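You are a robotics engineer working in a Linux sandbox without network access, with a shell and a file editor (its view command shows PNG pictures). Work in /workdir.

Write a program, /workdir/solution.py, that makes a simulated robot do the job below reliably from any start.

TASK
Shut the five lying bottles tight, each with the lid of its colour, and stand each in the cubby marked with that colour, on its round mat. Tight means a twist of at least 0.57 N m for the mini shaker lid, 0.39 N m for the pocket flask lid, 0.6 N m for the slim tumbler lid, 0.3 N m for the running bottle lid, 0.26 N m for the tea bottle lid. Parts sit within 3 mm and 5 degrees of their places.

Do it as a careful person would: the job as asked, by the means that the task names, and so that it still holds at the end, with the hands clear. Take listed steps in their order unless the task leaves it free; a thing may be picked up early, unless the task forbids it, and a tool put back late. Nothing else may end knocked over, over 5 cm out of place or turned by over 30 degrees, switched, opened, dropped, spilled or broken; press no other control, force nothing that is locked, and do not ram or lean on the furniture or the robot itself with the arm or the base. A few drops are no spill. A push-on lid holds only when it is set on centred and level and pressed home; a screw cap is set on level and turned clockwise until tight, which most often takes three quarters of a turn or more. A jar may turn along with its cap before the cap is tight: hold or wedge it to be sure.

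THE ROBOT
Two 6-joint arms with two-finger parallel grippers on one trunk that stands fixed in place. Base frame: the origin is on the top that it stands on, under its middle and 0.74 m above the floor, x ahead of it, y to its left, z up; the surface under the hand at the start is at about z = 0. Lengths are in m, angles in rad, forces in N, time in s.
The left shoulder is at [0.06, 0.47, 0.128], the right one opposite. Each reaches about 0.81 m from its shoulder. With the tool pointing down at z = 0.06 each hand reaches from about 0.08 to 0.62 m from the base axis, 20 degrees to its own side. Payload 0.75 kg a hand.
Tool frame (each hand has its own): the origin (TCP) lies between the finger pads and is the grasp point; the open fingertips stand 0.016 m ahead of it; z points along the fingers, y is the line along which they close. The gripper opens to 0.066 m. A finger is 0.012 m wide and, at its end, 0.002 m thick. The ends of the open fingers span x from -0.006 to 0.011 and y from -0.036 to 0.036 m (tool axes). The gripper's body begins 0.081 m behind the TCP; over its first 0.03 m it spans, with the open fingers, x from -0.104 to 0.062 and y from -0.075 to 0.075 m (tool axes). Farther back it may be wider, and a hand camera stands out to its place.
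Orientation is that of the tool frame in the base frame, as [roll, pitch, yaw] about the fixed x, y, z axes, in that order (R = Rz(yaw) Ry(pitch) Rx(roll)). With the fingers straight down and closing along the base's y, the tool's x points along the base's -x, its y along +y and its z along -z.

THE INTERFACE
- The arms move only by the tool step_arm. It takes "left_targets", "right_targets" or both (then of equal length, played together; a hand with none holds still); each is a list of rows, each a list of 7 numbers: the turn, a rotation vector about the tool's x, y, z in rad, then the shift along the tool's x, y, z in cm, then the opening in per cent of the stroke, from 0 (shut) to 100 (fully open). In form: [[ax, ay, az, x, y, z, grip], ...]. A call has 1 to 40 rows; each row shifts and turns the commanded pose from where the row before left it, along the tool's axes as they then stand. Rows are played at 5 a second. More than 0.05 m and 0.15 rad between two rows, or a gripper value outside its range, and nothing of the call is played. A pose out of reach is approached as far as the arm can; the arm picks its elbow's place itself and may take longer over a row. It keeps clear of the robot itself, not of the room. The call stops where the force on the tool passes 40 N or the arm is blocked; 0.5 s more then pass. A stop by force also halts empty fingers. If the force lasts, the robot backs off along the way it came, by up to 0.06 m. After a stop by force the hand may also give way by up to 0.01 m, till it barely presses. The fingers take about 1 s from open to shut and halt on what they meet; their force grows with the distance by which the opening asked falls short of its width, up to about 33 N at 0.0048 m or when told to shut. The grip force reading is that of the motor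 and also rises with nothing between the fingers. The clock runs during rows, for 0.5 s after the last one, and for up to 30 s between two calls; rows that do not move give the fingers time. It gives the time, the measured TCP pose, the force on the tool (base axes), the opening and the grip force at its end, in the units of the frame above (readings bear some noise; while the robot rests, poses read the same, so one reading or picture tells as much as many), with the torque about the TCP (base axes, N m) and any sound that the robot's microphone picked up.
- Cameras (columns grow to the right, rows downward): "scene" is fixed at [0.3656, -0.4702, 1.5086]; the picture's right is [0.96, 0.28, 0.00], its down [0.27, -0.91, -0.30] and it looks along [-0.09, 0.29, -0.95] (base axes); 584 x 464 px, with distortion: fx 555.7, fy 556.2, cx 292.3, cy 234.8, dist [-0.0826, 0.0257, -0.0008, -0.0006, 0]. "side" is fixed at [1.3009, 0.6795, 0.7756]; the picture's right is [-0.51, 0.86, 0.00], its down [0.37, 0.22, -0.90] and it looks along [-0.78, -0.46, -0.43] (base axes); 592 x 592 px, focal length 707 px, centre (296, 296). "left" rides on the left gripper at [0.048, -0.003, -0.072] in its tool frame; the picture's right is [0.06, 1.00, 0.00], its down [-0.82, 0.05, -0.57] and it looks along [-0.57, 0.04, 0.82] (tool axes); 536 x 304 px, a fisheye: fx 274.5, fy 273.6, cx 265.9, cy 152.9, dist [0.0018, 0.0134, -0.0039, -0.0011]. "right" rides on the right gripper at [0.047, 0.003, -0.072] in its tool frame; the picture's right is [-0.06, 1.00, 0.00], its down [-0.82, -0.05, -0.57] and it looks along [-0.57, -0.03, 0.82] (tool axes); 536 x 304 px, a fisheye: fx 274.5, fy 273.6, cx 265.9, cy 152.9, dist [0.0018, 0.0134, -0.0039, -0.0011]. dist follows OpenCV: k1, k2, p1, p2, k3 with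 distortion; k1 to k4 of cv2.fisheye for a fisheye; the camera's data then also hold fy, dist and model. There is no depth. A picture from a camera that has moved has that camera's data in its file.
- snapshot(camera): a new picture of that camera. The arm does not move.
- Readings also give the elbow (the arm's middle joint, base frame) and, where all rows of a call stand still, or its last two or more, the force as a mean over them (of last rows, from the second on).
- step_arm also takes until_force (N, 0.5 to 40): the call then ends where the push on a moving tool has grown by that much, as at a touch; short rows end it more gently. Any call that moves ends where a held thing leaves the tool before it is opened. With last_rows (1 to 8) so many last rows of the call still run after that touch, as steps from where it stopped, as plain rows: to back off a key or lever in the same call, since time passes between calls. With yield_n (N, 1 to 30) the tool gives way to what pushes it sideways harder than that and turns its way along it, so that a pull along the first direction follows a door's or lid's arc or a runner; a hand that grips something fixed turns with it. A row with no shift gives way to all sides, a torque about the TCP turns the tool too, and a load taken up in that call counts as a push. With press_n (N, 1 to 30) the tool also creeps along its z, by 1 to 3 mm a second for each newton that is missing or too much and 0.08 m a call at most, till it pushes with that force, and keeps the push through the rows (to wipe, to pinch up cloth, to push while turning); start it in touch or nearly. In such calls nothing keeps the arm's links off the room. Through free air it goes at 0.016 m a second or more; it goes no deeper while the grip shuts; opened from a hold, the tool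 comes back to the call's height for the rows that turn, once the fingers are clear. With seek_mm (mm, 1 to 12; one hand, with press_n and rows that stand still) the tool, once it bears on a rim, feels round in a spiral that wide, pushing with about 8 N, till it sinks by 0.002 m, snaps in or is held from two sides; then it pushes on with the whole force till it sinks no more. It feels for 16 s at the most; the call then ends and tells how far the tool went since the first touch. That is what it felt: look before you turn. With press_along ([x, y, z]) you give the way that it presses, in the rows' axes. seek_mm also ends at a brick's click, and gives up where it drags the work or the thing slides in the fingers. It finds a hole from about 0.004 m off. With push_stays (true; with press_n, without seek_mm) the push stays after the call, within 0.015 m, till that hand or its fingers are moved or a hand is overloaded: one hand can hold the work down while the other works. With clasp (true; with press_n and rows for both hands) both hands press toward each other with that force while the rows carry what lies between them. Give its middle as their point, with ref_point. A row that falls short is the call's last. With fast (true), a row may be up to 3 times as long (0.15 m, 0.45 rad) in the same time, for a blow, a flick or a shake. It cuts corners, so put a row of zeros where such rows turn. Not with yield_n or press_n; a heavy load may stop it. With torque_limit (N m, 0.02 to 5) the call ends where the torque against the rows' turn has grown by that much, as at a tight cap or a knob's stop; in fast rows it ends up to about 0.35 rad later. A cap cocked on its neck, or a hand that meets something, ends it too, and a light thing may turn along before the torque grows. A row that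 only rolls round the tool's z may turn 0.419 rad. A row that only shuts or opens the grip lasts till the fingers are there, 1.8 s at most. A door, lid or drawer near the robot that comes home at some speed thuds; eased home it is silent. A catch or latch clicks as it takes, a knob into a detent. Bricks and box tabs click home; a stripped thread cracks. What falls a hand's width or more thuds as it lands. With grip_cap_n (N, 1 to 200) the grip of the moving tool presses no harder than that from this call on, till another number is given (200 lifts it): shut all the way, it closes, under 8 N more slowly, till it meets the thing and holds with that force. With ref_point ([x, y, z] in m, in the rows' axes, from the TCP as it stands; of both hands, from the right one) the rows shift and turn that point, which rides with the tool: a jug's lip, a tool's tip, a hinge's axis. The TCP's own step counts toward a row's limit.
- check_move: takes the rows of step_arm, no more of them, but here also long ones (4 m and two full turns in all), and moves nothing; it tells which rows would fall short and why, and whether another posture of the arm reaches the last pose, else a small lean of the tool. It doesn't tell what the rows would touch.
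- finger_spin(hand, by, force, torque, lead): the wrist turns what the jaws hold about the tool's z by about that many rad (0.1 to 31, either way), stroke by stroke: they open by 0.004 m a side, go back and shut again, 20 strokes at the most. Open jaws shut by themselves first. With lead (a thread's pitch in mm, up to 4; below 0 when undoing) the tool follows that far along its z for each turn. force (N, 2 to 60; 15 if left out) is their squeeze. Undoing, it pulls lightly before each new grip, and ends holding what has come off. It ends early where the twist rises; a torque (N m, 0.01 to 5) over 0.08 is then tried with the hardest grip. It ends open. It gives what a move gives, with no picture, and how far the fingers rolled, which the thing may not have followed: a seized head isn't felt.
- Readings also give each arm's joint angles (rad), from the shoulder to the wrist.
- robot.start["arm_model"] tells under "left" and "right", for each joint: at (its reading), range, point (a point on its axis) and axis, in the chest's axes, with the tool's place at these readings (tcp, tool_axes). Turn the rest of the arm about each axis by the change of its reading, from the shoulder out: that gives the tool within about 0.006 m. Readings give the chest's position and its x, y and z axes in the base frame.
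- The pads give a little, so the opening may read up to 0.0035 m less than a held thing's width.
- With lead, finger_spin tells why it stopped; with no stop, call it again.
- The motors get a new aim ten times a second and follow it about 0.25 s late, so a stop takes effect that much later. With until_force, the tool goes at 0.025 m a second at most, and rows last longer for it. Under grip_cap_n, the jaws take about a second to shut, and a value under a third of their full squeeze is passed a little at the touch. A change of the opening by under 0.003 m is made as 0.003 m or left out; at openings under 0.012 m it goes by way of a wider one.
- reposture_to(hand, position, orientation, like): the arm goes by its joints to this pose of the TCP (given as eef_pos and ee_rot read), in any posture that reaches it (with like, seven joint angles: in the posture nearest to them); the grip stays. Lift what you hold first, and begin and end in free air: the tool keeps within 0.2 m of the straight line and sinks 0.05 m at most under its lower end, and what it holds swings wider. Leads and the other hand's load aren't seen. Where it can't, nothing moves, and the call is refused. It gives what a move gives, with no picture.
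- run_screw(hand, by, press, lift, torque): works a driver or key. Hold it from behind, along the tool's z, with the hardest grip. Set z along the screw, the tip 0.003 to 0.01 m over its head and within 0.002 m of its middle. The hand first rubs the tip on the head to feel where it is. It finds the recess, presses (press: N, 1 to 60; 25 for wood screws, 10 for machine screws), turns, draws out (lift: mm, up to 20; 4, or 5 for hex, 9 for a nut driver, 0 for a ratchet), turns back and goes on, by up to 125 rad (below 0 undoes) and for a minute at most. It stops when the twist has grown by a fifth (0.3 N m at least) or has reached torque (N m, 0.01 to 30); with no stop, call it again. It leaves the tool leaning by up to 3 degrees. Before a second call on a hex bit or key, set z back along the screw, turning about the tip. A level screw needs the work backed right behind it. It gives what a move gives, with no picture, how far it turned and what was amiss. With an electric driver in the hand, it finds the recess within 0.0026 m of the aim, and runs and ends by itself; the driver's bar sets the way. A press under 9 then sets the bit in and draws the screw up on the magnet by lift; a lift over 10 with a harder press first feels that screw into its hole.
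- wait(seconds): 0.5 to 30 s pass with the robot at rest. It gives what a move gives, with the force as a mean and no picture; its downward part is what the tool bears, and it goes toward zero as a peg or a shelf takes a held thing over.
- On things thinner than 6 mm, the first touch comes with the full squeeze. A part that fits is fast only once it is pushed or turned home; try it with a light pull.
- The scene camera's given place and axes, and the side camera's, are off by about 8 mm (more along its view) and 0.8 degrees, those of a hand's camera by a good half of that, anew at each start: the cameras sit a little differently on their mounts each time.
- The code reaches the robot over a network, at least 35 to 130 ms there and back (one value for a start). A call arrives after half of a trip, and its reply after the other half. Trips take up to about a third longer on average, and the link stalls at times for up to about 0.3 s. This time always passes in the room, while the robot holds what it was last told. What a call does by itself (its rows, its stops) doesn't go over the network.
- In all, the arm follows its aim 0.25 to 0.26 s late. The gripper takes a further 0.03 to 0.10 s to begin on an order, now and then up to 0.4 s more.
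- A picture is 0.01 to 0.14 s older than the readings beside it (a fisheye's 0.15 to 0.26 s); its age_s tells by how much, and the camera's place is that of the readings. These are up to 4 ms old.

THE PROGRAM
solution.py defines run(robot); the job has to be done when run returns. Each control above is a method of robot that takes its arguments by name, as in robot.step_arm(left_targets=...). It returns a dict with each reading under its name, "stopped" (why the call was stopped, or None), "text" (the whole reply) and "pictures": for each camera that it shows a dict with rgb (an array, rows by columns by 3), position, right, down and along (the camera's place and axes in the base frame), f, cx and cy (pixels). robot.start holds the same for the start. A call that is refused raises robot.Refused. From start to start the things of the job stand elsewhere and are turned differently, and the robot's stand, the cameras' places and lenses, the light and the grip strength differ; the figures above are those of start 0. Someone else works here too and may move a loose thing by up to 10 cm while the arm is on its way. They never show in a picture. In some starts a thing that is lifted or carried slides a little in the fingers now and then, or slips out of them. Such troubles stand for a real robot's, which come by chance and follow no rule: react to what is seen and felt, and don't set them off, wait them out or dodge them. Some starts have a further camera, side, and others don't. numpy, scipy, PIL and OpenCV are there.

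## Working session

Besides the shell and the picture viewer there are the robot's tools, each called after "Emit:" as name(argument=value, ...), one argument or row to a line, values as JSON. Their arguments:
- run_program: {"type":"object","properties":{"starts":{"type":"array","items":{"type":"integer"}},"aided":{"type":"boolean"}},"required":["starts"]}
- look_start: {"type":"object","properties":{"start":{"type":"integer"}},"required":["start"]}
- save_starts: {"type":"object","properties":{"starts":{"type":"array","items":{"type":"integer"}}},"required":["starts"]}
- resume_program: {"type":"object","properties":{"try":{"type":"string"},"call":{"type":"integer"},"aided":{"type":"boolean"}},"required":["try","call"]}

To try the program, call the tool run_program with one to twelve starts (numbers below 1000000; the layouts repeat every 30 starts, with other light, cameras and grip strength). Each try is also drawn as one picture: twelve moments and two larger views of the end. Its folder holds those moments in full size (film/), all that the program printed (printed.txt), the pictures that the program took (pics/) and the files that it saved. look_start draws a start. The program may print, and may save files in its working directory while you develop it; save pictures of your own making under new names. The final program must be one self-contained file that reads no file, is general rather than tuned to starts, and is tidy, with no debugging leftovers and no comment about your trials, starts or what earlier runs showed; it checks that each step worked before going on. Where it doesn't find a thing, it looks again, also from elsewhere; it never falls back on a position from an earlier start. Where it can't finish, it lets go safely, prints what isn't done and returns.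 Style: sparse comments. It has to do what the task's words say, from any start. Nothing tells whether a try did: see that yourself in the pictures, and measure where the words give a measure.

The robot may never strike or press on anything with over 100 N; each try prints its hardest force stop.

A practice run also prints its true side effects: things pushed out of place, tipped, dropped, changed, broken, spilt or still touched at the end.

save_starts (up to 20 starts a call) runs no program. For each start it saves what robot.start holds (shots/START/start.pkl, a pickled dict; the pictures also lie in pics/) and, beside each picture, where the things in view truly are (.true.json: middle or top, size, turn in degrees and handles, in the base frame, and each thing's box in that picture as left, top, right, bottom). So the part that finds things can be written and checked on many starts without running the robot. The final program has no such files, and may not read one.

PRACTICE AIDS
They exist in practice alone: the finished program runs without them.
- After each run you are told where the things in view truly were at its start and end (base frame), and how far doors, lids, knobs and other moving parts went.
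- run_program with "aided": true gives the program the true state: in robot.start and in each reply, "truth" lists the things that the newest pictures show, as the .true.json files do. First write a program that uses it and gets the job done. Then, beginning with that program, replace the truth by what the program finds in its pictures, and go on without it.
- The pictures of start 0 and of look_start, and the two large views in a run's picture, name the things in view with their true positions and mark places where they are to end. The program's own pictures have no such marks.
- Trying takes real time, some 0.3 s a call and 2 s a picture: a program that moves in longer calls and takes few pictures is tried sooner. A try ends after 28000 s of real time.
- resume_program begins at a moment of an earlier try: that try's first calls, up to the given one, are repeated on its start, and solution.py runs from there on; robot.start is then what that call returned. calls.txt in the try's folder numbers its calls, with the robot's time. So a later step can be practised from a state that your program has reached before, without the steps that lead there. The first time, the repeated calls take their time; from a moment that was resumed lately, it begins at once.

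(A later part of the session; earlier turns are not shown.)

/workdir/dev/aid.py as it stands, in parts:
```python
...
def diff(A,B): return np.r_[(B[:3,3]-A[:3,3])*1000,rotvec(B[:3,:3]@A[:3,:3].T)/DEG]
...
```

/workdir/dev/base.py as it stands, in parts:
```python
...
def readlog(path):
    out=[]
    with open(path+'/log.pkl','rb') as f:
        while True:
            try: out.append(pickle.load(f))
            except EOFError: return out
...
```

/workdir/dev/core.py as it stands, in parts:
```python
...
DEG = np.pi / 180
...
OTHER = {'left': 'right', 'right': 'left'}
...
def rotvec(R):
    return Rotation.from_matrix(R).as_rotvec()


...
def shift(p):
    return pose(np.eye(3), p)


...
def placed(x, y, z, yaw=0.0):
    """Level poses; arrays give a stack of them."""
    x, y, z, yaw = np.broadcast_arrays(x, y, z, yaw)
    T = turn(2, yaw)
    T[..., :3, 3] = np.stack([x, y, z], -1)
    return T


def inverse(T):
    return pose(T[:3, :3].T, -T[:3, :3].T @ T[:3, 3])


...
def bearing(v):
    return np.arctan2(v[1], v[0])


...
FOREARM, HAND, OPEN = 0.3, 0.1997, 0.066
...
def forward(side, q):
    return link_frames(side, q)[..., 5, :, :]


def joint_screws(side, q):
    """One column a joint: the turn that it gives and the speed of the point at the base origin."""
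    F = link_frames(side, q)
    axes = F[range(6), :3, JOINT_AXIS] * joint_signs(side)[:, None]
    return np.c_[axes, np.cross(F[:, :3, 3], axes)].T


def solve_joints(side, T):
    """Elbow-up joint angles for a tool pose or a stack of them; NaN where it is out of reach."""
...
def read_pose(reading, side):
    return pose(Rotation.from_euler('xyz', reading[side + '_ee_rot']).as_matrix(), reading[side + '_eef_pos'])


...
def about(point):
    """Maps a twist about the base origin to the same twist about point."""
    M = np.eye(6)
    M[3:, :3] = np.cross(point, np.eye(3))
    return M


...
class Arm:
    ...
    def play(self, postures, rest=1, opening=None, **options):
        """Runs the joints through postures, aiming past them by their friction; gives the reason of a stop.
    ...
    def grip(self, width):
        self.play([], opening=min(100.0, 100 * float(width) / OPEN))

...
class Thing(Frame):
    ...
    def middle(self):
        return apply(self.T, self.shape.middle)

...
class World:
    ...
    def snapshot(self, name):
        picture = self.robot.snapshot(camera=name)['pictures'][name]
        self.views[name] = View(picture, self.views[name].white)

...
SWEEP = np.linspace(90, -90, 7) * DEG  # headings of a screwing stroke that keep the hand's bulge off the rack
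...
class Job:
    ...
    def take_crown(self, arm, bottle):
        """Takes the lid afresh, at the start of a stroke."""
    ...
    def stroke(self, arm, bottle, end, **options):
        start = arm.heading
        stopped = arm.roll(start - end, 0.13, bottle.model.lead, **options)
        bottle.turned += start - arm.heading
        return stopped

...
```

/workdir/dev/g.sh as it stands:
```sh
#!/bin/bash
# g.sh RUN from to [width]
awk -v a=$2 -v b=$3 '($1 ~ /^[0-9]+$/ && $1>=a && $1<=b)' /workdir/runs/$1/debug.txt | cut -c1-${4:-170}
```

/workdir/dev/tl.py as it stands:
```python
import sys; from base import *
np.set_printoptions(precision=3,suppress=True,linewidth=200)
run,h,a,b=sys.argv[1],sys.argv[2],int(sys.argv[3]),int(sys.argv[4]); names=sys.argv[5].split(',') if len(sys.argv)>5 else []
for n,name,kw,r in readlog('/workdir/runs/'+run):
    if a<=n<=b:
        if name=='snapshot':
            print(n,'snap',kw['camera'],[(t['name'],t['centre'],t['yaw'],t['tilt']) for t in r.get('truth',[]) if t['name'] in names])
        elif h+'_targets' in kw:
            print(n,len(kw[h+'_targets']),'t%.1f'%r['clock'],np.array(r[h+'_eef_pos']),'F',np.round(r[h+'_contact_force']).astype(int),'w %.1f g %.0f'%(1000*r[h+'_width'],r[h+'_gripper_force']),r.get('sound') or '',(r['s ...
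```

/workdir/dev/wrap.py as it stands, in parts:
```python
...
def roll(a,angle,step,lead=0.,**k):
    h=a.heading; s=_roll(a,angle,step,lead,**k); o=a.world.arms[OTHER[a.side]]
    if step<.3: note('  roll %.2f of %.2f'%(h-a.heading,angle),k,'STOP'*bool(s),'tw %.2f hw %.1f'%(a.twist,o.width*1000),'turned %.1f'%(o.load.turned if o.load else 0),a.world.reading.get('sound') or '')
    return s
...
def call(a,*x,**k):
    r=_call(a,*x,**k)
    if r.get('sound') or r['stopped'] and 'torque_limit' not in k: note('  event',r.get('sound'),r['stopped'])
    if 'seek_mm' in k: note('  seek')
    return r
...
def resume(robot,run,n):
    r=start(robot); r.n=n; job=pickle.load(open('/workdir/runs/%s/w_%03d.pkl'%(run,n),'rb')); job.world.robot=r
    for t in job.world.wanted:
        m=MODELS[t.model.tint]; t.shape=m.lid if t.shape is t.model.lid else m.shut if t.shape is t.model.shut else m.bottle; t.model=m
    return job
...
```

View /workdir/pics/m.png

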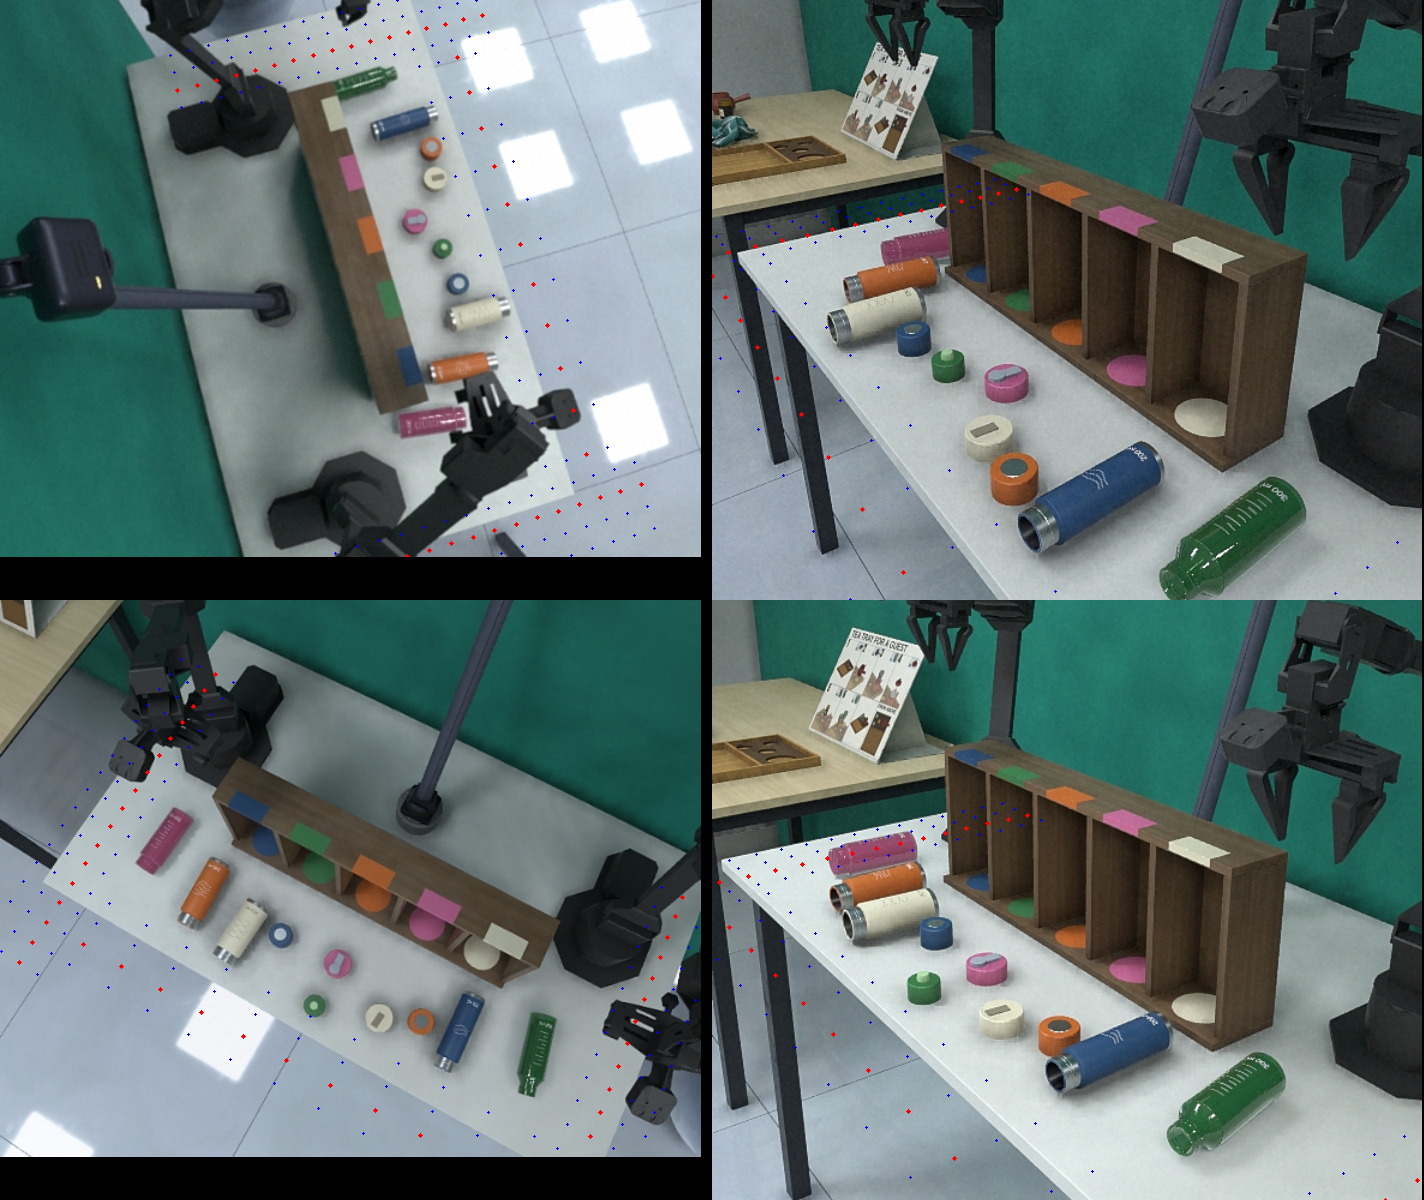

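```bash
cd /workdir/dev && grep -E "STEP|Setback" ../runs/022_start15/debug.txt | grep -v "step,plan"| cut -c1-100 | tail -8; sh g.sh 022_start15 517 536 150 | grep -v "Traceback" | cut -c1-120; echo; grep -E "STEP|Setback" ../runs/022_start24/debug.txt | grep -v "step,plan" | cut -c1-100;  sh g.sh 022_start24 335 360 150 | cut -c1-120; echo; sh g.sh 022_start23 52 66 150 | cut -c1-120
```

```text
395 STEP shut cr r 712.1 
483 STEP shelve crS l 873.5 
523 STEP shut gr l 932.5 
534 Setback: the right arm was stopped: stopped in row 3 (right hand): the arm was blocked (upper ar
553 STEP shut gr l 992.4 
563 Setback: the right arm was stopped: stopped in row 4 (right hand): the arm was blocked (upper ar
582 STEP shut gr l 1046.3 
591 Setback: the right arm was stopped: stopped in row 4 (right hand): the arm was blocked (upper ar
519 look left d0.3 rack:31/2 crS:93/0(2,-4,-0) 
519   off crS  [0.7 0.2]
519   off crS  [0.7 0.2]
521 look left d0.4 rack:51/1 crS:86/0(2,-4,-0) 
522   off crS  [0.9 0.1]
522 > next_step
523 look scene d0.2 gr:10/1(11,-5,-1) grL:27/0(-5,-6,0) 
523 STEP shut gr l 932.5 
524 > pick right grL
526 look right d0.6 grL:64/0(-2,-6,0) 
527   glide r [ 2.8  2.1  4.1  0.7 -0.4 -0.4] q3 0.73
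528 look right d0.3 grL:67/5(-2,-6,0) 
529   glide r [ 2.1 -0.7  1.4 -0.  -0.3 -0.3] q3 0.75
530   glide r [ 1.4 -1.  -1.2 -0.1 -0.1 -0.3] q3 0.76
531   glide r [-0.2 -0.1 -1.7  0.1  0.2  0.3] q3 0.76
532   glide r [ 0.7 -0.6  6.8  0.3 -0.4  0.4] q3 0.83
533 look right d0.7 grL:68/0(-2,-6,0) 
533 > close_on right grL
534   event None stopped in row 3 (right hand): the arm was blocked (upper arm on something outside); the commanded pose
534 Setback: the right arm was stopped: stopped in row 3 (right hand): the arm was blocked (upper arm on something outsi
534 > let_go
534 > free_hand left
535   glide l [ 1.2 -0.  -5.  -0.2  1.  -0. ] q3 1.70
535 > free_hand right
536   glide r [ 1.6 -0.1  2.8  0.4 -0.5 -0.1] q3 1.11

18 STEP shut bl l 46.2 
93 STEP shelve blS r 187.1 
131 STEP shut or r 250.6 
224 STEP shelve orS l 426.8 
262 STEP shut cr r 483.9 
358 Setback: the left hand did not get hold of the slim tumbler
383 STEP move gr l 710.3 nudge
405 STEP move pi r 746.7 nudge
428 Setback: nothing more is in sight and within reach
448 Setback: nothing more is in sight and within reach
336   roll 2.79 of 3.14 {'torque_limit': 0.15} STOP tw -0.66 hw 51.6 turned 6.3 
339   glide l [-0.1 -0.1  3.9 -0.4 -0.6  0.7] q3 0.77
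340   glide l [-0.9  1.7  4.1 -0.3  0.  -0.1] q3 0.78
341   glide l [ 0.7  0.9 -0.1  0.1  0.2 -0.1] q3 0.76
343   roll 0.28 of 0.30 {'torque_limit': 0.75}  tw 0.56 hw 50.0 turned 9.1 
346   glide l [ 2.4 -0.4 -1.  -0.2 -0.3  0. ] q3 0.78
347   glide l [ 1.2  0.5  0.1 -0.1 -0.2  0. ] q3 0.79
349   roll 0.28 of 0.30 {'torque_limit': 0.672}  tw 0.61 hw 48.4 turned 9.1 
352   glide l [-1.8 -0.5  0.5  0.   0.1 -0.3] q3 0.77
354   roll 0.28 of 0.30 {'torque_limit': 0.648}  tw 0.62 hw 47.0 turned 9.1 
356   glide l [ 1.   0.7  0.   0.4 -0.1 -0.3] q3 0.77
358 Setback: the left hand did not get hold of the slim tumbler
358 Traceback (most recent call last):
358 > let_go
358 > free_hand left
360   glide l [-0.5  0.7  1.  -0.2 -0.   0.1] q3 0.49
360 > free_hand right

52 look right d1.3 rack:9/0 pi:14/0(-7,3,-0) bl*:27/0(1,10,-0) cr:32/0(-7,5,0) or:18/0(-6,4,-0) piL:13/1(-7,5,0) blL*:11
53   glide r [ 1.1  2.5  1.5  0.1 -0.   0.5] q3 0.61
54 look right d1.8 rack:15/0 cr:18/0(-7,4,0) or:17/0(-7,4,-0) piL:19/0(-7,5,0) blL*:85/0(-7,4,3|2d) 
55   glide r [ 1.1  0.9 -5.9 -0.4  0.1 -0.2] q3 0.65
56   glide r [ 0.   1.9  0.4  0.2  0.1 -0.1] q3 0.63
57   glide r [ 0.7  0.5  0.3  0.  -0.3 -0.2] q3 0.64
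58 look right d1.0 rack:15/0 cr:14/0(-7,4,0) or:18/0(-7,4,-0) piL:18/0(-7,5,0) blL*:87/3(-7,4,3) 
59   glide r [-0.6 -0.6 -0.2  0.1 -0.1 -0.1] q3 0.67
60   glide r [-1.  -1.2  7.   0.6 -0.5 -0. ] q3 0.74
61   glide r [-1.3 -0.3  2.2  0.2  0.1  0. ] q3 0.76
62   seek
62 > screw right blS
64   glide r [  3.7 -11.1  -2.1  -1.5   0.8  -0.3] q3 0.82
64 Setback: the right hand is held back
64 Traceback (most recent call last):
64 > let_go
64 > free_hand right
65   glide r [ 0.2 -0.3 -1.3 -0.2  0.2 -0.1] q3 0.57
65 > free_hand left
66 > release left
```

```bash
cd /workdir/dev && sh g.sh 022_start24 360 450 170 | grep -E "look|STEP|Setback" | cut -c1-150 | awk 'NR<12 || NR>26' | head -30; python3 tl.py 022_start24 right 318 358 "slim tumbler,slim tumbler lid" | awk 'NR<6 || NR>12' | head; for s in 38 11 12 14 15 16 18 19 21 22 23 24; do python3 - <<EOF
from base import *
import re
L=readlog('/workdir/runs/022_start$s')
g=[max(r[h+'_gripper_force'] for n,nm,kw,r in L if h+'_gripper_force' in r) for h in ('left','right')]
out=[]
for l in open('/workdir/runs/022_start$s/debug.txt'):
    m=re.search(r'STEP shut (..)',l)
    if m: out.append('| '+m.group(1))
    m=re.search(r"roll (\S+) of 0.30 \{'torque_limit': (\S{3,4})\S*\} (STOP)? ?tw (\S+) hw (\S+)",l)
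    if m and out[-1][-2:]!='gr' and out[-1][-2:]!='or': out.append('%s@%s%s'%(m.group(2),m.group(1)[1:],'!' if m.group(3) else '(%s,%s)'%(m.group(4),m.group(5))))
print($s,np.round(g,1),' '.join(out).replace('| gr','').replace('| or',''))
EOF
done
```

```text
368 look scene d1.1 pi:48/0(1,-1,-0) crS:40/0(-2,0,-0) gr:50/0(-4,-2,-1) piL:19/1(-3,0,-0) grL:25/4(-4,-0,0) 
370 look left d0.1 rack:8/0 gr:63/0(-5,-2,-1) 
372 look left d0.4 crS:62/1(-3,-1,-0) gr:49/0(-5,-2,-1) piL:11/3(-3,-0,-0) grL:14/0(-3,-1,0) 
374 look left d0.2 rack:161/0 pi:32/0(2,-0,-0) crS:22/0(-3,0,-0) gr:8/0(-5,-1,-1) 
377 look right d0.7 pi:56/0(2,-2,-0) piL:8/0(-3,0,-0) 
379 look right d0.6 pi:47/0(1,-1,-0) crS:47/0(-3,0,-0) piL:14/0(-3,-0,-0) grL:18/0(-3,-0,0) 
381 look right d1.0 rack:159/1 crS:22/0(-3,-1,-0) gr:35/0(-5,-1,-1) 
383 look scene d0.7 pi:48/0(1,-1,-0) crS:40/0(-2,-0,-0) gr:50/0(-4,-2,-1) piL:19/0(-3,-0,-0) grL:27/2(-4,-0,0) 
383 STEP move gr l 710.3 nudge
385 look left d0.2 gr:77/0(-4,-1,-1) 
387 look left d0.1 gr:78/0(-4,-1,-1) 
435 look left d0.3 rack:11/0 crS:10/1(-3,-2,-0) gr:15/6(-5,-1,0) piL:21/0(-3,0,-0) 
437 look left d0.2 crS:63/1(-4,0,-0) piL:12/3(-3,0,-0) 
439 look left d0.9 rack:137/0 
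442 look right d0.5 pi:30/1(0,-1,-0) piL:21/0(-3,0,-0) 
444 look right d1.1 crS:52/1(-3,-0,-0) piL:18/0(-3,0,-0) grL:13/0(-4,0,0) 
446 look right d0.6 rack:151/0 piL:11/0(-3,-0,-0) 
448 look scene d0.1 pi:38/3(1,-3,-0) crS:40/0(-2,-0,-0) gr:27/0(-4,-2,0) piL:19/0(-3,-0,-0) grL:25/3(-4,-1,0) 
448 Setback: nothing more is in sight and within reach
38 [33.6 33.7]  | cr 0.75@.28(0.64,50.8) 0.67@.14! | bl 0.48@.18! | pi 0.71@.28(0.65,51.7) 0.63@.02! 
11 [33.7 33.6] | bl 0.48@.28(0.41,43.2) 0.43@.05! | pi 0.71@.13!  
12 [34.1 33.8] | bl 0.48@.28(0.42,43.3) 0.43@.13! | pi 0.71@.12!  | cr 0.75@.28(0.33,50.9) 0.67@.17! 
14 [32.5 32.6] | bl 0.48@.13!  | cr 0.75@.28(0.51,50.4) 0.67@.05! | pi 0.71@.19! 
15 [33.7 33.7] | bl 0.48@.29(0.44,43.9) 0.43@.17! | pi 0.71@.17!  | cr 0.75@.27(0.70,50.8) 0.67@.12!   
16 [30.7 30.6] | bl 0.48@.28(0.45,43.4) 0.43@.24! | pi 0.71@.16!  | cr 0.75@.27(0.62,50.3) 0.67@.11! 
18 [33.7 33.5] | bl 0.48@.28(0.42,43.8) 0.43@.11!  | cr 0.75@.27(0.90,51.7) 0.67@.16!  | pi 0.71@.23!
19 [33.9 33.7]  | cr 0.75@.27(0.71,50.4) 0.67@.13! | bl 0.48@.28(0.42,43.6) 0.43@.14! | pi 0.71@.18! 
21 [30.6 30.6] | pi 0.71@.18!  | cr 0.75@.29(0.49,51.1) 0.67@.28(0.62,51.1) 0.64@.27(0.64,49.5) 0.62@.18! | bl 0.48@.24! 
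22 [32.5 32.6] | pi 0.71@.12!  | cr 0.75@.28(0.71,50.3) 0.67@.12!  | bl 0.48@.13!
23 [32.7 32.8] | bl | bl 0.48@.21!  | cr 0.75@.27(0.85,50.7) 0.67@.16!  | pi 0.71@.29(0.49,52.2) 0.63@.04!
24 [33.6 33.6] | bl 0.48@.27!  | cr 0.75@.28(0.56,50.0) 0.67@.28(0.61,48.4) 0.64@.28(0.62,47.0)
```

```bash
cd /workdir && ls runs/022_start24/*.pkl | tr '\n' ' '; sh dev/g.sh 022_start24 296 340 120 | grep -vE "glide|look"; tail -30 dev/ex3.py; sed -n 330,345p runs/022_start24/calls.txt | cut -c1-150
```

```text
runs/022_start24/events.pkl runs/022_start24/log.pkl runs/022_start24/w_017.pkl runs/022_start24/w_058.pkl runs/022_start24/w_067.pkl runs/022_start24/w_092.pkl runs/022_start24/w_130.pkl runs/022_start24/w_172.pkl runs/022_start24/w_187.pkl runs/022_start24/w_223.pkl runs/022_start24/w_261.pkl runs/022_start24/w_303.pkl runs/022_start24/w_321.pkl runs/022_start24/w_382.pkl runs/022_start24/w_404.pkl runs/022_start24/w_427.pkl runs/022_start24/w_447.pkl 297 > close_on right cr
303 > set_on left cr crL
321   event None stopped in row 2 (left hand): it sank and bears again, or is held from two sides; the commanded pose is
321   seek
321 > screw left crS
327   roll 3.14 of 3.14 {'torque_limit': 0.15}  tw 0.17 hw 51.6 turned 0.0 
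332   roll 3.14 of 3.14 {'torque_limit': 0.15}  tw 0.15 hw 51.6 turned 3.1 
336   roll 2.79 of 3.14 {'torque_limit': 0.15} STOP tw -0.66 hw 51.6 turned 6.3 
from wrap import *
def experiment(robot,run,n,tint,side,variants):
    job=resume(robot,run,n); w=job.world; arm=job.arms[side]; hold=job.arms[OTHER[side]]; b=job.bottles[tint]; m=b.model
    def tr():
        T={t['name']:t for t in w.reading.get('truth',[])}; B,D=T.get(m.name),T.get(m.name+' lid')
        return 'B %s t%s %s rel %s z %s'%(B['yaw'],B['tilt'],[round(1000*c) for c in B['centre']],(D['yaw']-B['yaw'])%360,round(1000*D['foot_top_z'][0])) if B and D else ''
    def rep(*a):
        r=w.reading; print(G['r'].n,*a,'tw %.2f H %.2f'%(arm.twist,r[hold.side+'_ft_torque'][2]),'Fz %.0f'%r[side+'_contact_force'][2],'z %.1f'%(arm.T[2,3]*1000),tr(),r.get('sound') or '')
    def regrip(above=-0.002):
        arm.grip(OPEN); h=bearing(-arm.T[:3,0]); arm.settle(job.crown(b,h,above),0.002)
        arm.roll(h-SWEEP[0],0.35); arm.settle(job.crown(b,SWEEP[0],above),0.002); arm.grip(0)
    for k in range(6):
        regrip(max(0,m.travel-m.lead*k*3.1)-.002)
        s=arm.roll(bearing(-arm.T[:3,0])-SWEEP[-1],0.13,m.lead,torque_limit=.15); rep('stroke',bool(s))
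        if s: break
    for step,press,limit in variants:
        regrip(); h=bearing(-arm.T[:3,0])
        if press: arm.glide(shift(-Z*press/1000)@arm.T); rep('  pressed')
        s=arm.roll(.3,step,0,torque_limit=limit); rep(step,press,limit,'STOP' if s else 'none','turned %.2f'%(h-bearing(-arm.T[:3,0])),'hw %.1f'%(hold.width*1000))
    arm.grip(OPEN); rep('end')
330 589.3 s step_arm
331 591.3 s step_arm
332 599.1 s step_arm
333 600.3 s step_arm
334 602.9 s step_arm
335 604.6 s step_arm
336 612.0 s step_arm
337 613.2 s step_arm
338 615.6 s step_arm
339 616.9 s step_arm
340 618.1 s step_arm
341 619.3 s step_arm
342 621.0 s step_arm
343 628.2 s step_arm
344 629.5 s step_arm
345 630.6 s step_arm
```

```bash
cd /workdir && cat > dev/ex4.py <<'EOF'
from wrap import *
def experiment(robot,run,n,tint,side,variants):
    job=resume(robot,run,n); w=job.world; arm=job.arms[side]; hold=job.arms[OTHER[side]]; b=job.bottles[tint]; m=b.model
    def tr():
        for cam in job.fixed[::-1]+[hold.side]:
            T={t['name']:t for t in w.robot.snapshot(camera=cam).get('truth',[])}; B,D=T.get(m.name),T.get(m.name+' lid')
            if B and D: return 'B %s t%s %s rel %s'%(B['yaw'],B['tilt'],[round(1000*c) for c in B['centre'][:2]],(D['yaw']-B['yaw'])%360)
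    def rep(*a):
        r=w.reading; print(*a,'tw %.2f H %.2f'%(arm.twist,r[hold.side+'_ft_torque'][2]),'Fz %.0f'%r[side+'_contact_force'][2],'z %.1f hw %.1f'%(arm.T[2,3]*1000,hold.width*1000),tr(),r.get('sound') or '')
    for k in range(6):
        job.take_crown(arm,b)
        if job.stroke(arm,b,SWEEP[-1],torque_limit=.15): break
    rep('snug')
    for press,limit,angle in variants:
        job.take_crown(arm,b); h=arm.heading; z=arm.T[2,3]
        angles=np.r_[np.zeros(5),np.arange(.02,angle+.001,.02)]
        postures=solve_joints(side,forward(side,arm.linkage.read)@placed(0,0,0,angles))
        s=arm.play(postures,torque_limit=limit,**({'press_n':press} if press else {}))
        rep(press,limit,'STOP' if s else 'none','turned %.2f dz %.1f'%(h-arm.heading,1000*(arm.T[2,3]-z)))
        if press and limit==variants[0][1]: print(w.reading['text'][:300])
    arm.grip(OPEN); rep('end')
EOF
cat > solution.py <<'EOF'
import sys; sys.path.insert(0,'/workdir/dev')
from ex4 import *
def run(robot): experiment(robot,'022_start24',321,'cream','left',[(15,.6,.4),(15,.7,.4),(15,.75,.4),(15,.8,.4),(22,.85,.4),(22,.9,.4)])
EOF
```

```text
(no output)
```

Emit:
resume_program(
  try="022_start24",
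  call=321,
  aided=true,
)

```text
start 24: the program crashed; ended at 693 s after 66 calls; force stops 0; side effects: bottle cup is still touched; picture: runs/023_start24/film.png
truly, at the start (base frame, m): mini shaker middle [0.33, -0.45, 0.028], turned 88.0 degrees; pocket flask middle [0.384, 0.282, 0.024], turned 92.0 degrees; slim tumbler middle [0.42, -0.201, 0.027], turned 87.0 degrees; running bottle middle [0.353, 0.436, 0.027], turned 101.0 degrees; tea bottle middle [0.387, -0.313, 0.026], turned 93.0 degrees; mini shaker lid middle [0.38, 0.005, 0.015], turned 91.0 degrees; pocket flask lid middle [0.385, -0.126, 0.016], turned 94.0 degrees; slim tumbler lid middle [0.435, 0.131, 0.014], turned 84.0 degrees; running bottle lid middle [0.477, 0.006, 0.018], turned 98.0 degrees; tea bottle lid middle [0.402, 0.208, 0.014], turned 94.0 degrees
truly, at the end (base frame, m): mini shaker middle [0.33, -0.45, 0.028], turned 88.0 degrees; pocket flask middle [0.214, -0.257, 0.091], turned 82.0 degrees; slim tumbler middle [0.442, 0.047, 0.068], turned 160.0 degrees; running bottle middle [0.353, 0.436, 0.027], turned 101.0 degrees; tea bottle middle [0.214, 0.0, 0.087], turned 105.0 degrees; mini shaker lid middle [0.38, 0.005, 0.015], turned 91.0 degrees; pocket flask lid middle [0.214, -0.257, 0.17], turned 57.0 degrees; slim tumbler lid middle [0.442, 0.047, 0.133], turned -87.0 degrees; running bottle lid middle [0.477, 0.006, 0.018], turned 98.0 degrees; tea bottle lid middle [0.214, 0.0, 0.16], turned 127.0 degrees
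snug tw -0.45 H 0.24 Fz -2 z 140.9 hw 51.6 B 179.0 t0 [428, 60] rel 128.0 
15 0.6 none turned 0.37 dz -1.6 tw 0.77 H -0.57 Fz 25 z 138.7 hw 50.2 B 165.0 t1 [432, 52] rel 122.0 
clock: 631.8
left_eef_pos: [0.4297, 0.0452, 0.1383]
left_ee_rot: [-3.016, -0.022, -2.0]
left_contact_force: [5.0, -9.7, 24.9]
left_ft_torque: [0.11, 1.03, 0.7]
left_width: 0.0546
left_gripper_force: 33.1
left_joint angles: [0.866, 0.702, 0.0, 0.81, -0.031, 1.506, 2.009]
left_elbow: [0.215, 0.288, 0.
15 0.7 STOP turned 0.14 dz -1.4 tw -0.19 H -0.03 Fz -0 z 140.5 hw 50.2 B 164.0 t1 [434, 50] rel 117.0 
15 0.75 STOP turned 0.16 dz -2.6 tw -0.47 H 0.18 Fz 2 z 139.0 hw 50.4 B 162.0 t0 [435, 51] rel 116.0 
15 0.8 STOP turned 0.06 dz -1.6 tw -0.12 H -0.03 Fz 0 z 138.0 hw 50.4 B 162.0 t0 [438, 49] rel 114.0 
22 0.85 STOP turned 0.10 dz -2.0 tw -0.41 H 0.22 Fz -0 z 135.3 hw 50.4 B 160.0 t1 [442, 47] rel 113.0 
Traceback (most recent call last):
  File "solution.py", line 3, in run
    def run(robot): experiment(robot,'022_start24',321,'cream','left',[(15,.6,.4),(15,.7,.4),(15,.75,.4),(15,.8,.4),(22,.85,.4),(22,.9,.4)])
                    ~~~~~~~~~~^^^^^^^^^^^^^^^^^^^^^^^^^^^^^^^^^^^^^^^^^^^^^^^^^^^^^^^^^^^^^^^^^^^^^^^^^^^^^^^^^^^^^^^^^^^^^^^^^^^^^^^^^^^^^^
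  File "/workdir/dev/ex4.py", line 15, in experiment
    job.take_crown(arm,b); h=arm.heading; z=arm.T[2,3]
    ~~~~~~~~~~~~~~^^^^^^^
  File "/workdir/dev/core.py", line 1721, in take_crown
    arm.settle(self.crown(bottle, arm.heading, above), 0.003)
    ~~~~~~~~~~^^^^^^^^^^^^^^^^^^^^^^^^^^^^^^^^^^^^^^^^^^^^^^^
  File "/workdir/dev/core.py", line 996, in settle
    self.glide(T)
    ~~~~~~~~~~^^^
  File "/workdir/dev/wrap.py", line 47, in glide
    _glide(a,T,*x,**k); note('  glide',a.side[0],diff(T,a.T).round(1),'q3 %.2f'%a.q[2])
    ~~~~~~^^^^^^^^^^^^
  File "/workdir/dev/core.py", line 972, in glide
    self.follow(path, speed, **options)
    ~~~~~~~~~~~^^^^^^^^^^^^^^^^^^^^^^^^
  File "/workdir/dev/core.py", line 966, in follow
    raise Trouble('the %s arm was stopped: %s' % (self.side, stopped))
core.Trouble: the left arm was stopped: stopped in row 6 (left hand): the arm was blocked (upper arm on something outside); the commanded pose is now the measured one
```

```bash
cd /workdir && python3 - <<'EOF'
s=open('dev/ex4.py').read()
s=s.replace("        if press and limit==variants[0][1]: print(w.reading['text'][:300])\n","")
open('dev/ex4.py','w').write(s)
EOF
cat > solution.py <<'EOF'
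import sys; sys.path.insert(0,'/workdir/dev')
from ex4 import *
def run(robot): experiment(robot,'022_start24',321,'cream','left',[(0,1.5,.2),(0,1.5,.2),(0,1.5,.2),(15,1.5,.3)])
EOF
```

```text
(no output)
```

Emit:
resume_program(
  try="022_start24",
  call=321,
  aided=true,
)

```text
start 24: the program ran to its end; ended at 657 s after 46 calls; force stops 0; side effects: bottle cup is still touched; picture: runs/024_start24/film.png
truly, at the start (base frame, m): mini shaker middle [0.33, -0.45, 0.028], turned 88.0 degrees; pocket flask middle [0.384, 0.282, 0.024], turned 92.0 degrees; slim tumbler middle [0.42, -0.201, 0.027], turned 87.0 degrees; running bottle middle [0.353, 0.436, 0.027], turned 101.0 degrees; tea bottle middle [0.387, -0.313, 0.026], turned 93.0 degrees; mini shaker lid middle [0.38, 0.005, 0.015], turned 91.0 degrees; pocket flask lid middle [0.385, -0.126, 0.016], turned 94.0 degrees; slim tumbler lid middle [0.435, 0.131, 0.014], turned 84.0 degrees; running bottle lid middle [0.477, 0.006, 0.018], turned 98.0 degrees; tea bottle lid middle [0.402, 0.208, 0.014], turned 94.0 degrees
truly, at the end (base frame, m): mini shaker middle [0.33, -0.45, 0.028], turned 88.0 degrees; pocket flask middle [0.214, -0.257, 0.091], turned 82.0 degrees; slim tumbler middle [0.421, 0.049, 0.068], turned 143.0 degrees; running bottle middle [0.353, 0.436, 0.027], turned 101.0 degrees; tea bottle middle [0.214, 0.0, 0.087], turned 105.0 degrees; mini shaker lid middle [0.38, 0.005, 0.015], turned 91.0 degrees; pocket flask lid middle [0.214, -0.257, 0.17], turned 57.0 degrees; slim tumbler lid middle [0.421, 0.05, 0.133], turned -102.0 degrees; running bottle lid middle [0.477, 0.006, 0.018], turned 98.0 degrees; tea bottle lid middle [0.214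, 0.0, 0.16], turned 127.0 degrees
snug tw -0.66 H 0.47 Fz -0 z 140.6 hw 51.4 B -179.0 t0 [422, 63] rel 123.0 
0 1.5 none turned 0.19 dz 1.0 tw 0.50 H -0.49 Fz -4 z 142.7 hw 50.2 B 170.0 t1 [421, 59] rel 123.0 
0 1.5 none turned 0.17 dz -0.1 tw 0.90 H -0.67 Fz 0 z 140.6 hw 50.2 B 165.0 t1 [421, 58] rel 119.0 
0 1.5 none turned 0.18 dz -0.0 tw 0.50 H -0.51 Fz 2 z 141.7 hw 49.8 B 159.0 t1 [422, 57] rel 115.0 
15 1.5 none turned 0.28 dz -2.2 tw 0.61 H -0.41 Fz 17 z 136.8 hw 48.2 B 143.0 t0 [421, 50] rel 115.0 
end tw 0.13 H 0.08 Fz 5 z 120.3 hw 48.2 B 143.0 t0 [421, 49] rel 115.0
```

```bash
cd /workdir && cat > solution.py <<'EOF'
import sys; sys.path.insert(0,'/workdir/dev')
from ex4 import *
def run(robot): experiment(robot,'022_start24',321,'cream','left',[(25,.75,.4),(25,.75,.4)])
EOF
```

```text
(no output)
```

Emit:
resume_program(
  try="022_start24",
  call=321,
  aided=true,
)

```text
start 24: the program ran to its end; ended at 648 s after 35 calls; force stops 0; side effects: bottle cup is still touched; picture: runs/025_start24/film.png
truly, at the start (base frame, m): mini shaker middle [0.33, -0.45, 0.028], turned 88.0 degrees; pocket flask middle [0.384, 0.282, 0.024], turned 92.0 degrees; slim tumbler middle [0.42, -0.201, 0.027], turned 87.0 degrees; running bottle middle [0.353, 0.436, 0.027], turned 101.0 degrees; tea bottle middle [0.387, -0.313, 0.026], turned 93.0 degrees; mini shaker lid middle [0.38, 0.005, 0.015], turned 91.0 degrees; pocket flask lid middle [0.385, -0.126, 0.016], turned 94.0 degrees; slim tumbler lid middle [0.435, 0.131, 0.014], turned 84.0 degrees; running bottle lid middle [0.477, 0.006, 0.018], turned 98.0 degrees; tea bottle lid middle [0.402, 0.208, 0.014], turned 94.0 degrees
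truly, at the end (base frame, m): mini shaker middle [0.33, -0.45, 0.028], turned 88.0 degrees; pocket flask middle [0.214, -0.257, 0.091], turned 82.0 degrees; slim tumbler middle [0.433, 0.052, 0.068], turned 162.0 degrees; running bottle middle [0.353, 0.436, 0.027], turned 101.0 degrees; tea bottle middle [0.214, 0.0, 0.087], turned 105.0 degrees; mini shaker lid middle [0.38, 0.005, 0.015], turned 91.0 degrees; pocket flask lid middle [0.214, -0.257, 0.17], turned 57.0 degrees; slim tumbler lid middle [0.433, 0.051, 0.133], turned -83.0 degrees; running bottle lid middle [0.477, 0.006, 0.018], turned 98.0 degrees; tea bottle lid middle [0.214, 0.0, 0.16], turned 127.0 degrees
snug tw -0.64 H 0.42 Fz 0 z 140.8 hw 51.6 B -178.0 t0 [422, 62] rel 122.0 
25 0.75 none turned 0.37 dz -3.8 tw 0.67 H -0.30 Fz 33 z 134.9 hw 50.4 B 166.0 t2 [430, 55] rel 121.0 
25 0.75 STOP turned 0.23 dz -2.5 tw -0.12 H -0.11 Fz -0 z 136.8 hw 50.4 B 162.0 t0 [434, 52] rel 115.0 
end tw -0.01 H 0.03 Fz 2 z 136.8 hw 50.4 B 162.0 t0 [433, 52] rel 115.0
```

```bash
cd /workdir/dev && cat > tl2.py <<'EOF'
import sys; from base import *
from core import read_pose,bearing,DEG
np.set_printoptions(precision=1,suppress=True,linewidth=200)
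for run in sys.argv[1].split(','):
  print(run); S=sys.argv[2]; H='left' if S=='right' else 'right'; prev=None; k=0
  for n,name,kw,r in readlog('/workdir/runs/'+run):
    if name=='step_arm':
        if kw.get('torque_limit',0)>.2:
            for q,tag in ((prev,'  from'),(r,'   to ')):
                A,B=read_pose(q,S),read_pose(q,H)
                print(tag,'S',A[:3,3]*1000,'tilt',A[:2,2]/DEG,'F',np.round(q[S+'_contact_force']).astype(int),'w%.1f'%(q[S+'_width']*1000),'| H',B[:3,3]*1000,'yaw %.1f'%(bearing(B[:3,2])/DEG),'F',np.round(q[H+'_contact_force']).astype(int),'Tz %.2f w%.1f g%.1f'%(q[H+'_ft_torque'][2],q[H+'_width']*1000,q[H+'_gripper_force']),'STOP'*bool(q['stopped']))
        prev=r
EOF
python3 tl2.py 023_start24,024_start24,025_start24 left
```

```text
023_start24
  from S [427.3  51.9 139.4] tilt [ 3.6 -0.1] F [ 2 -3 -1] w54.2 | H [433.7  59.6  88.5] yaw 88.3 F [-2 -1  0] Tz 0.01 w51.6 g32.3 
   to  S [429.7  45.2 138.3] tilt [ 6.  -4.1] F [  5 -10  25] w54.6 | H [437.5  57.9  88.4] yaw 87.7 F [1 2 1] Tz -0.57 w50.2 g27.2 
  from S [430.3  51.1 140.9] tilt [ 3.6 -0.2] F [ 2 -3  1] w54.2 | H [437.5  57.5  88.6] yaw 87.8 F [1 1 0] Tz -0.13 w50.2 g27.6 
   to  S [433.3  51.  139.9] tilt [ 4.8 -2.4] F [-8 10  0] w54.2 | H [439.1  56.4  88.3] yaw 87.7 F [1 0 0] Tz -0.03 w50.2 g28.0 STOP
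  from S [430.8  50.2 140.6] tilt [ 3.3 -0. ] F [ 3 -3  0] w54.8 | H [437.7  57.4  88.6] yaw 87.9 F [0 0 0] Tz -0.04 w50.2 g28.0 
   to  S [434.2  49.3 138.4] tilt [ 5.  -2.8] F [ 3 -1  2] w54.6 | H [440.6  55.6  88. ] yaw 87.4 F [1 0 0] Tz 0.18 w50.4 g28.0 STOP
  from S [434.   49.8 138.7] tilt [ 3.2 -0. ] F [-12  14  -2] w54.8 | H [440.4  55.7  88.1] yaw 87.4 F [0 1 1] Tz -0.12 w50.4 g28.1 
   to  S [437.7  48.5 137.4] tilt [ 5.  -2.6] F [-8 10  0] w55.0 | H [443.9  53.9  88.2] yaw 86.8 F [1 0 0] Tz -0.03 w50.4 g28.1 STOP
  from S [437.   49.6 136.3] tilt [ 3.1 -0. ] F [ 7 -8  0] w54.4 | H [443.6  54.1  88.2] yaw 86.9 F [0 0 0] Tz 0.01 w50.4 g28.8 
   to  S [441.3  49.  134.8] tilt [ 5.8 -3.2] F [-6  8  0] w54.8 | H [447.3  51.9  88.4] yaw 86.2 F [ 1  0 -1] Tz 0.22 w50.4 g28.9 STOP
024_start24
  from S [421.7  57.1 140.6] tilt [3.2 0.3] F [-6  7  0] w54.8 | H [427.6  63.9  88.6] yaw 88.8 F [ 2  2 -1] Tz 0.05 w51.2 g31.4 
   to  S [420.5  55.2 141.5] tilt [ 2.9 -0.2] F [-12  14  -4] w54.8 | H [425.8  66.1  89.7] yaw 88.9 F [ 0  2 -1] Tz -0.49 w50.2 g28.1 
  from S [420.3  58.5 139.8] tilt [3.4 0.3] F [ 8 -9  6] w54.4 | H [426.2  64.9  88.7] yaw 89.1 F [0 1 0] Tz 0.05 w50.2 g27.7 
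   to  S [421.8  58.7 139.7] tilt [3.4 0.2] F [-5  4  0] w54.4 | H [426.9  64.5  88.9] yaw 88.9 F [-3  0  0] Tz -0.67 w50.2 g28.1 
  from S [420.9  58.4 140.7] tilt [3.3 0.2] F [-3  4  2] w54.8 | H [427.1  64.1  88.8] yaw 89.1 F [-3  0  0] Tz -0.11 w50.2 g27.8 
   to  S [422.   57.3 140.7] tilt [ 3.5 -0.2] F [ 3 -6  2] w54.8 | H [427.   64.6  89.1] yaw 89.0 F [-2  0  0] Tz -0.51 w49.8 g26.3 
  from S [421.4  56.6 138.2] tilt [ 3.5 -0.1] F [0 1 0] w54.4 | H [427.6  64.1  88.9] yaw 89.1 F [-1  1  0] Tz -0.17 w49.8 g26.9 
   to  S [421.2  49.7 136.2] tilt [ 4.8 -3.3] F [-4  2 17] w54.8 | H [426.5  64.7  88.7] yaw 89.0 F [-2  0  1] Tz -0.41 w48.2 g28.4 
025_start24
  from S [421.5  59.  137.8] tilt [3.5 0.2] F [  9 -11   3] w54.8 | H [427.5  63.7  88.4] yaw 89.0 F [ 1 -1 -1] Tz 0.08 w51.6 g31.9 
   to  S [428.3  50.3 134.6] tilt [ 6.9 -5.2] F [ 4 -7 33] w54.8 | H [435.2  60.1  88.8] yaw 87.9 F [2 3 0] Tz -0.30 w50.4 g28.2 
  from S [427.6  52.9 138.4] tilt [3.3 0.3] F [-4  5  1] w54.2 | H [433.7  60.   87.7] yaw 88.2 F [1 0 0] Tz -0.21 w50.2 g27.8 
   to  S [433.7  50.9 136.4] tilt [ 5.9 -3.5] F [-4  4  0] w54.4 | H [438.9  56.6  87.6] yaw 87.5 F [ 0 -1  1] Tz -0.11 w50.4 g28.1 STOP
```

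```bash
cd /workdir && cat > dev/ex5.py <<'EOF'
from wrap import *
STIFF=np.array([43,265,227,78,37,10.4])
def lean(arm,force):
    q=arm.linkage.read; S=joint_screws(arm.side,q); tip=forward(arm.side,q)[:3,3]
    dq=(about(tip)@S)[3:].T@force/STIFF
    D=inverse(forward(arm.side,q))@forward(arm.side,q+dq)
    row=np.r_[rotvec(D[:3,:3])/3,100*D[:3,3]/3,arm.opening].tolist()
    return arm.call('step_arm',**{arm.side+'_targets':[row]*3})
def experiment(robot,run,n,tint,side,variants):
    job=resume(robot,run,n); w=job.world; arm=job.arms[side]; hold=job.arms[OTHER[side]]; b=job.bottles[tint]; m=b.model
    def tr():
        for cam in job.fixed[::-1]+[hold.side]:
            T={t['name']:t for t in w.robot.snapshot(camera=cam).get('truth',[])}; B,D=T.get(m.name),T.get(m.name+' lid')
            if B and D: return 'B %s t%s %s rel %s est %s'%(B['yaw'],B['tilt'],[round(1000*c) for c in B['centre'][:2]],(D['yaw']-B['yaw'])%360,(1000*b.middle[:2]).round())
    def rep(*a):
        r=w.reading; print(*a,'tw %.2f H %.2f'%(arm.twist,r[hold.side+'_ft_torque'][2]),'Fz %.0f'%r[side+'_contact_force'][2],'z %.1f hw %.1f g %.0f'%(arm.T[2,3]*1000,hold.width*1000,r[hold.side+'_gripper_force']),tr(),r.get('sound') or '')
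    for k in range(6):
        job.take_crown(arm,b)
        if job.stroke(arm,b,SWEEP[-1],torque_limit=.15): break
    rep('snug')
    for press,limit,angle,regrip in variants:
        job.take_crown(arm,b); hw=hold.width
        if regrip:
            hold.grip(0); g=w.reading[hold.side+'_gripper_force']; hold.grip(hold.width+.005); hold.grip(0); rep('  regrip (plain %.0f)'%g)
        h=arm.heading; T=arm.T
        if press: lean(arm,-Z*press); print('  lean',diff(T,arm.T).round(1),np.round(w.reading[side+'_contact_force']))
        s=arm.roll(angle,.02,torque_limit=limit)
        b.rest=shift(-Z*(hw-hold.width)/.203)@b.rest
        rep(press,limit,'STOP' if s else 'none','turned %.2f'%(h-arm.heading))
        if press and not s: lean(arm,Z*press)
    arm.grip(OPEN); rep('end')
EOF
cat > solution.py <<'EOF'
import sys; sys.path.insert(0,'/workdir/dev')
from ex5 import *
def run(robot): experiment(robot,'022_start24',321,'cream','left',[(20,.72,.3,0),(20,.72,.3,0),(20,.85,.3,1),(20,1.0,.3,1),(20,1.0,.3,0)])
EOF
```

```text
(no output)
```

Emit:
resume_program(
  try="022_start24",
  call=321,
  aided=true,
)

```text
start 24: the program ran to its end; ended at 696 s after 69 calls; force stops 0; side effects: bottle cup is still touched; picture: runs/026_start24/film.png
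truly, at the start (base frame, m): mini shaker middle [0.33, -0.45, 0.028], turned 88.0 degrees; pocket flask middle [0.384, 0.282, 0.024], turned 92.0 degrees; slim tumbler middle [0.42, -0.201, 0.027], turned 87.0 degrees; running bottle middle [0.353, 0.436, 0.027], turned 101.0 degrees; tea bottle middle [0.387, -0.313, 0.026], turned 93.0 degrees; mini shaker lid middle [0.38, 0.005, 0.015], turned 91.0 degrees; pocket flask lid middle [0.385, -0.126, 0.016], turned 94.0 degrees; slim tumbler lid middle [0.435, 0.131, 0.014], turned 84.0 degrees; running bottle lid middle [0.477, 0.006, 0.018], turned 98.0 degrees; tea bottle lid middle [0.402, 0.208, 0.014], turned 94.0 degrees
truly, at the end (base frame, m): mini shaker middle [0.33, -0.45, 0.028], turned 88.0 degrees; pocket flask middle [0.214, -0.257, 0.091], turned 82.0 degrees; slim tumbler middle [0.414, 0.055, 0.068], turned 124.0 degrees; running bottle middle [0.353, 0.436, 0.027], turned 101.0 degrees; tea bottle middle [0.214, 0.0, 0.087], turned 105.0 degrees; mini shaker lid middle [0.38, 0.005, 0.015], turned 91.0 degrees; pocket flask lid middle [0.214, -0.257, 0.17], turned 57.0 degrees; slim tumbler lid middle [0.413, 0.056, 0.133], turned -124.0 degrees; running bottle lid middle [0.477, 0.006, 0.018], turned 98.0 degrees; tea bottle lid middle [0.214, 0.0, 0.16], turned 127.0 degrees
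snug tw -0.64 H 0.39 Fz 0 z 141.0 hw 51.6 g 32 B -179.0 t0 [420, 64] rel 123.0 est [417.  66.] 
  lean [-0.2  0.  -0.2 -0.1  0.1  0. ] [ 10. -11.  20.]
20 0.72 none turned 0.27 tw 0.92 H -0.58 Fz 18 z 140.1 hw 50.4 g 29 B 174.0 t0 [419, 62] rel 117.0 est [416.  62.] 
  lean [-0.2 -0.1 -0.2 -0.1  0.  -0.1] [  9. -10.  21.]
20 0.72 STOP turned 0.18 tw -0.13 H 0.00 Fz 1 z 140.8 hw 50.4 g 28 B 164.0 t0 [418, 62] rel 116.0 est [415.  62.] 
  regrip (plain 29) tw 0.04 H -0.06 Fz 1 z 144.5 hw 50.2 g 33 B 164.0 t0 [417, 62] rel 116.0 est [414.  62.] 
  lean [ 0.  -0.1 -1.8 -0.   0.   0. ] [  8. -10.  18.]
20 0.85 none turned 0.27 tw 0.94 H -0.70 Fz 12 z 142.1 hw 50.0 g 31 B 151.0 t0 [415, 62] rel 115.0 est [412.  62.] 
  regrip (plain 32) tw -0.03 H 0.05 Fz 1 z 142.0 hw 50.0 g 33 B 151.0 t0 [416, 62] rel 115.0 est [413.  62.] 
  lean [-1.1  0.1 -0.8 -0.2  0.1  0. ] [ 2. -3. 12.]
20 1.0 none turned 0.27 tw 0.82 H -0.66 Fz 7 z 140.9 hw 49.0 g 30 B 141.0 t0 [412, 61] rel 112.0 est [409.  60.] 
  lean [-0.5  0.2 -0.3 -0.2 -0.1  0. ] [ 10. -12.  19.]
20 1.0 none turned 0.29 tw 0.67 H -0.66 Fz 13 z 140.8 hw 48.2 g 27 B 125.0 t0 [412, 57] rel 112.0 est [409.  57.] 
end tw 0.05 H -0.15 Fz -2 z 141.4 hw 48.2 g 27 B 124.0 t0 [414, 55] rel 112.0 est [411.  55.]
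```

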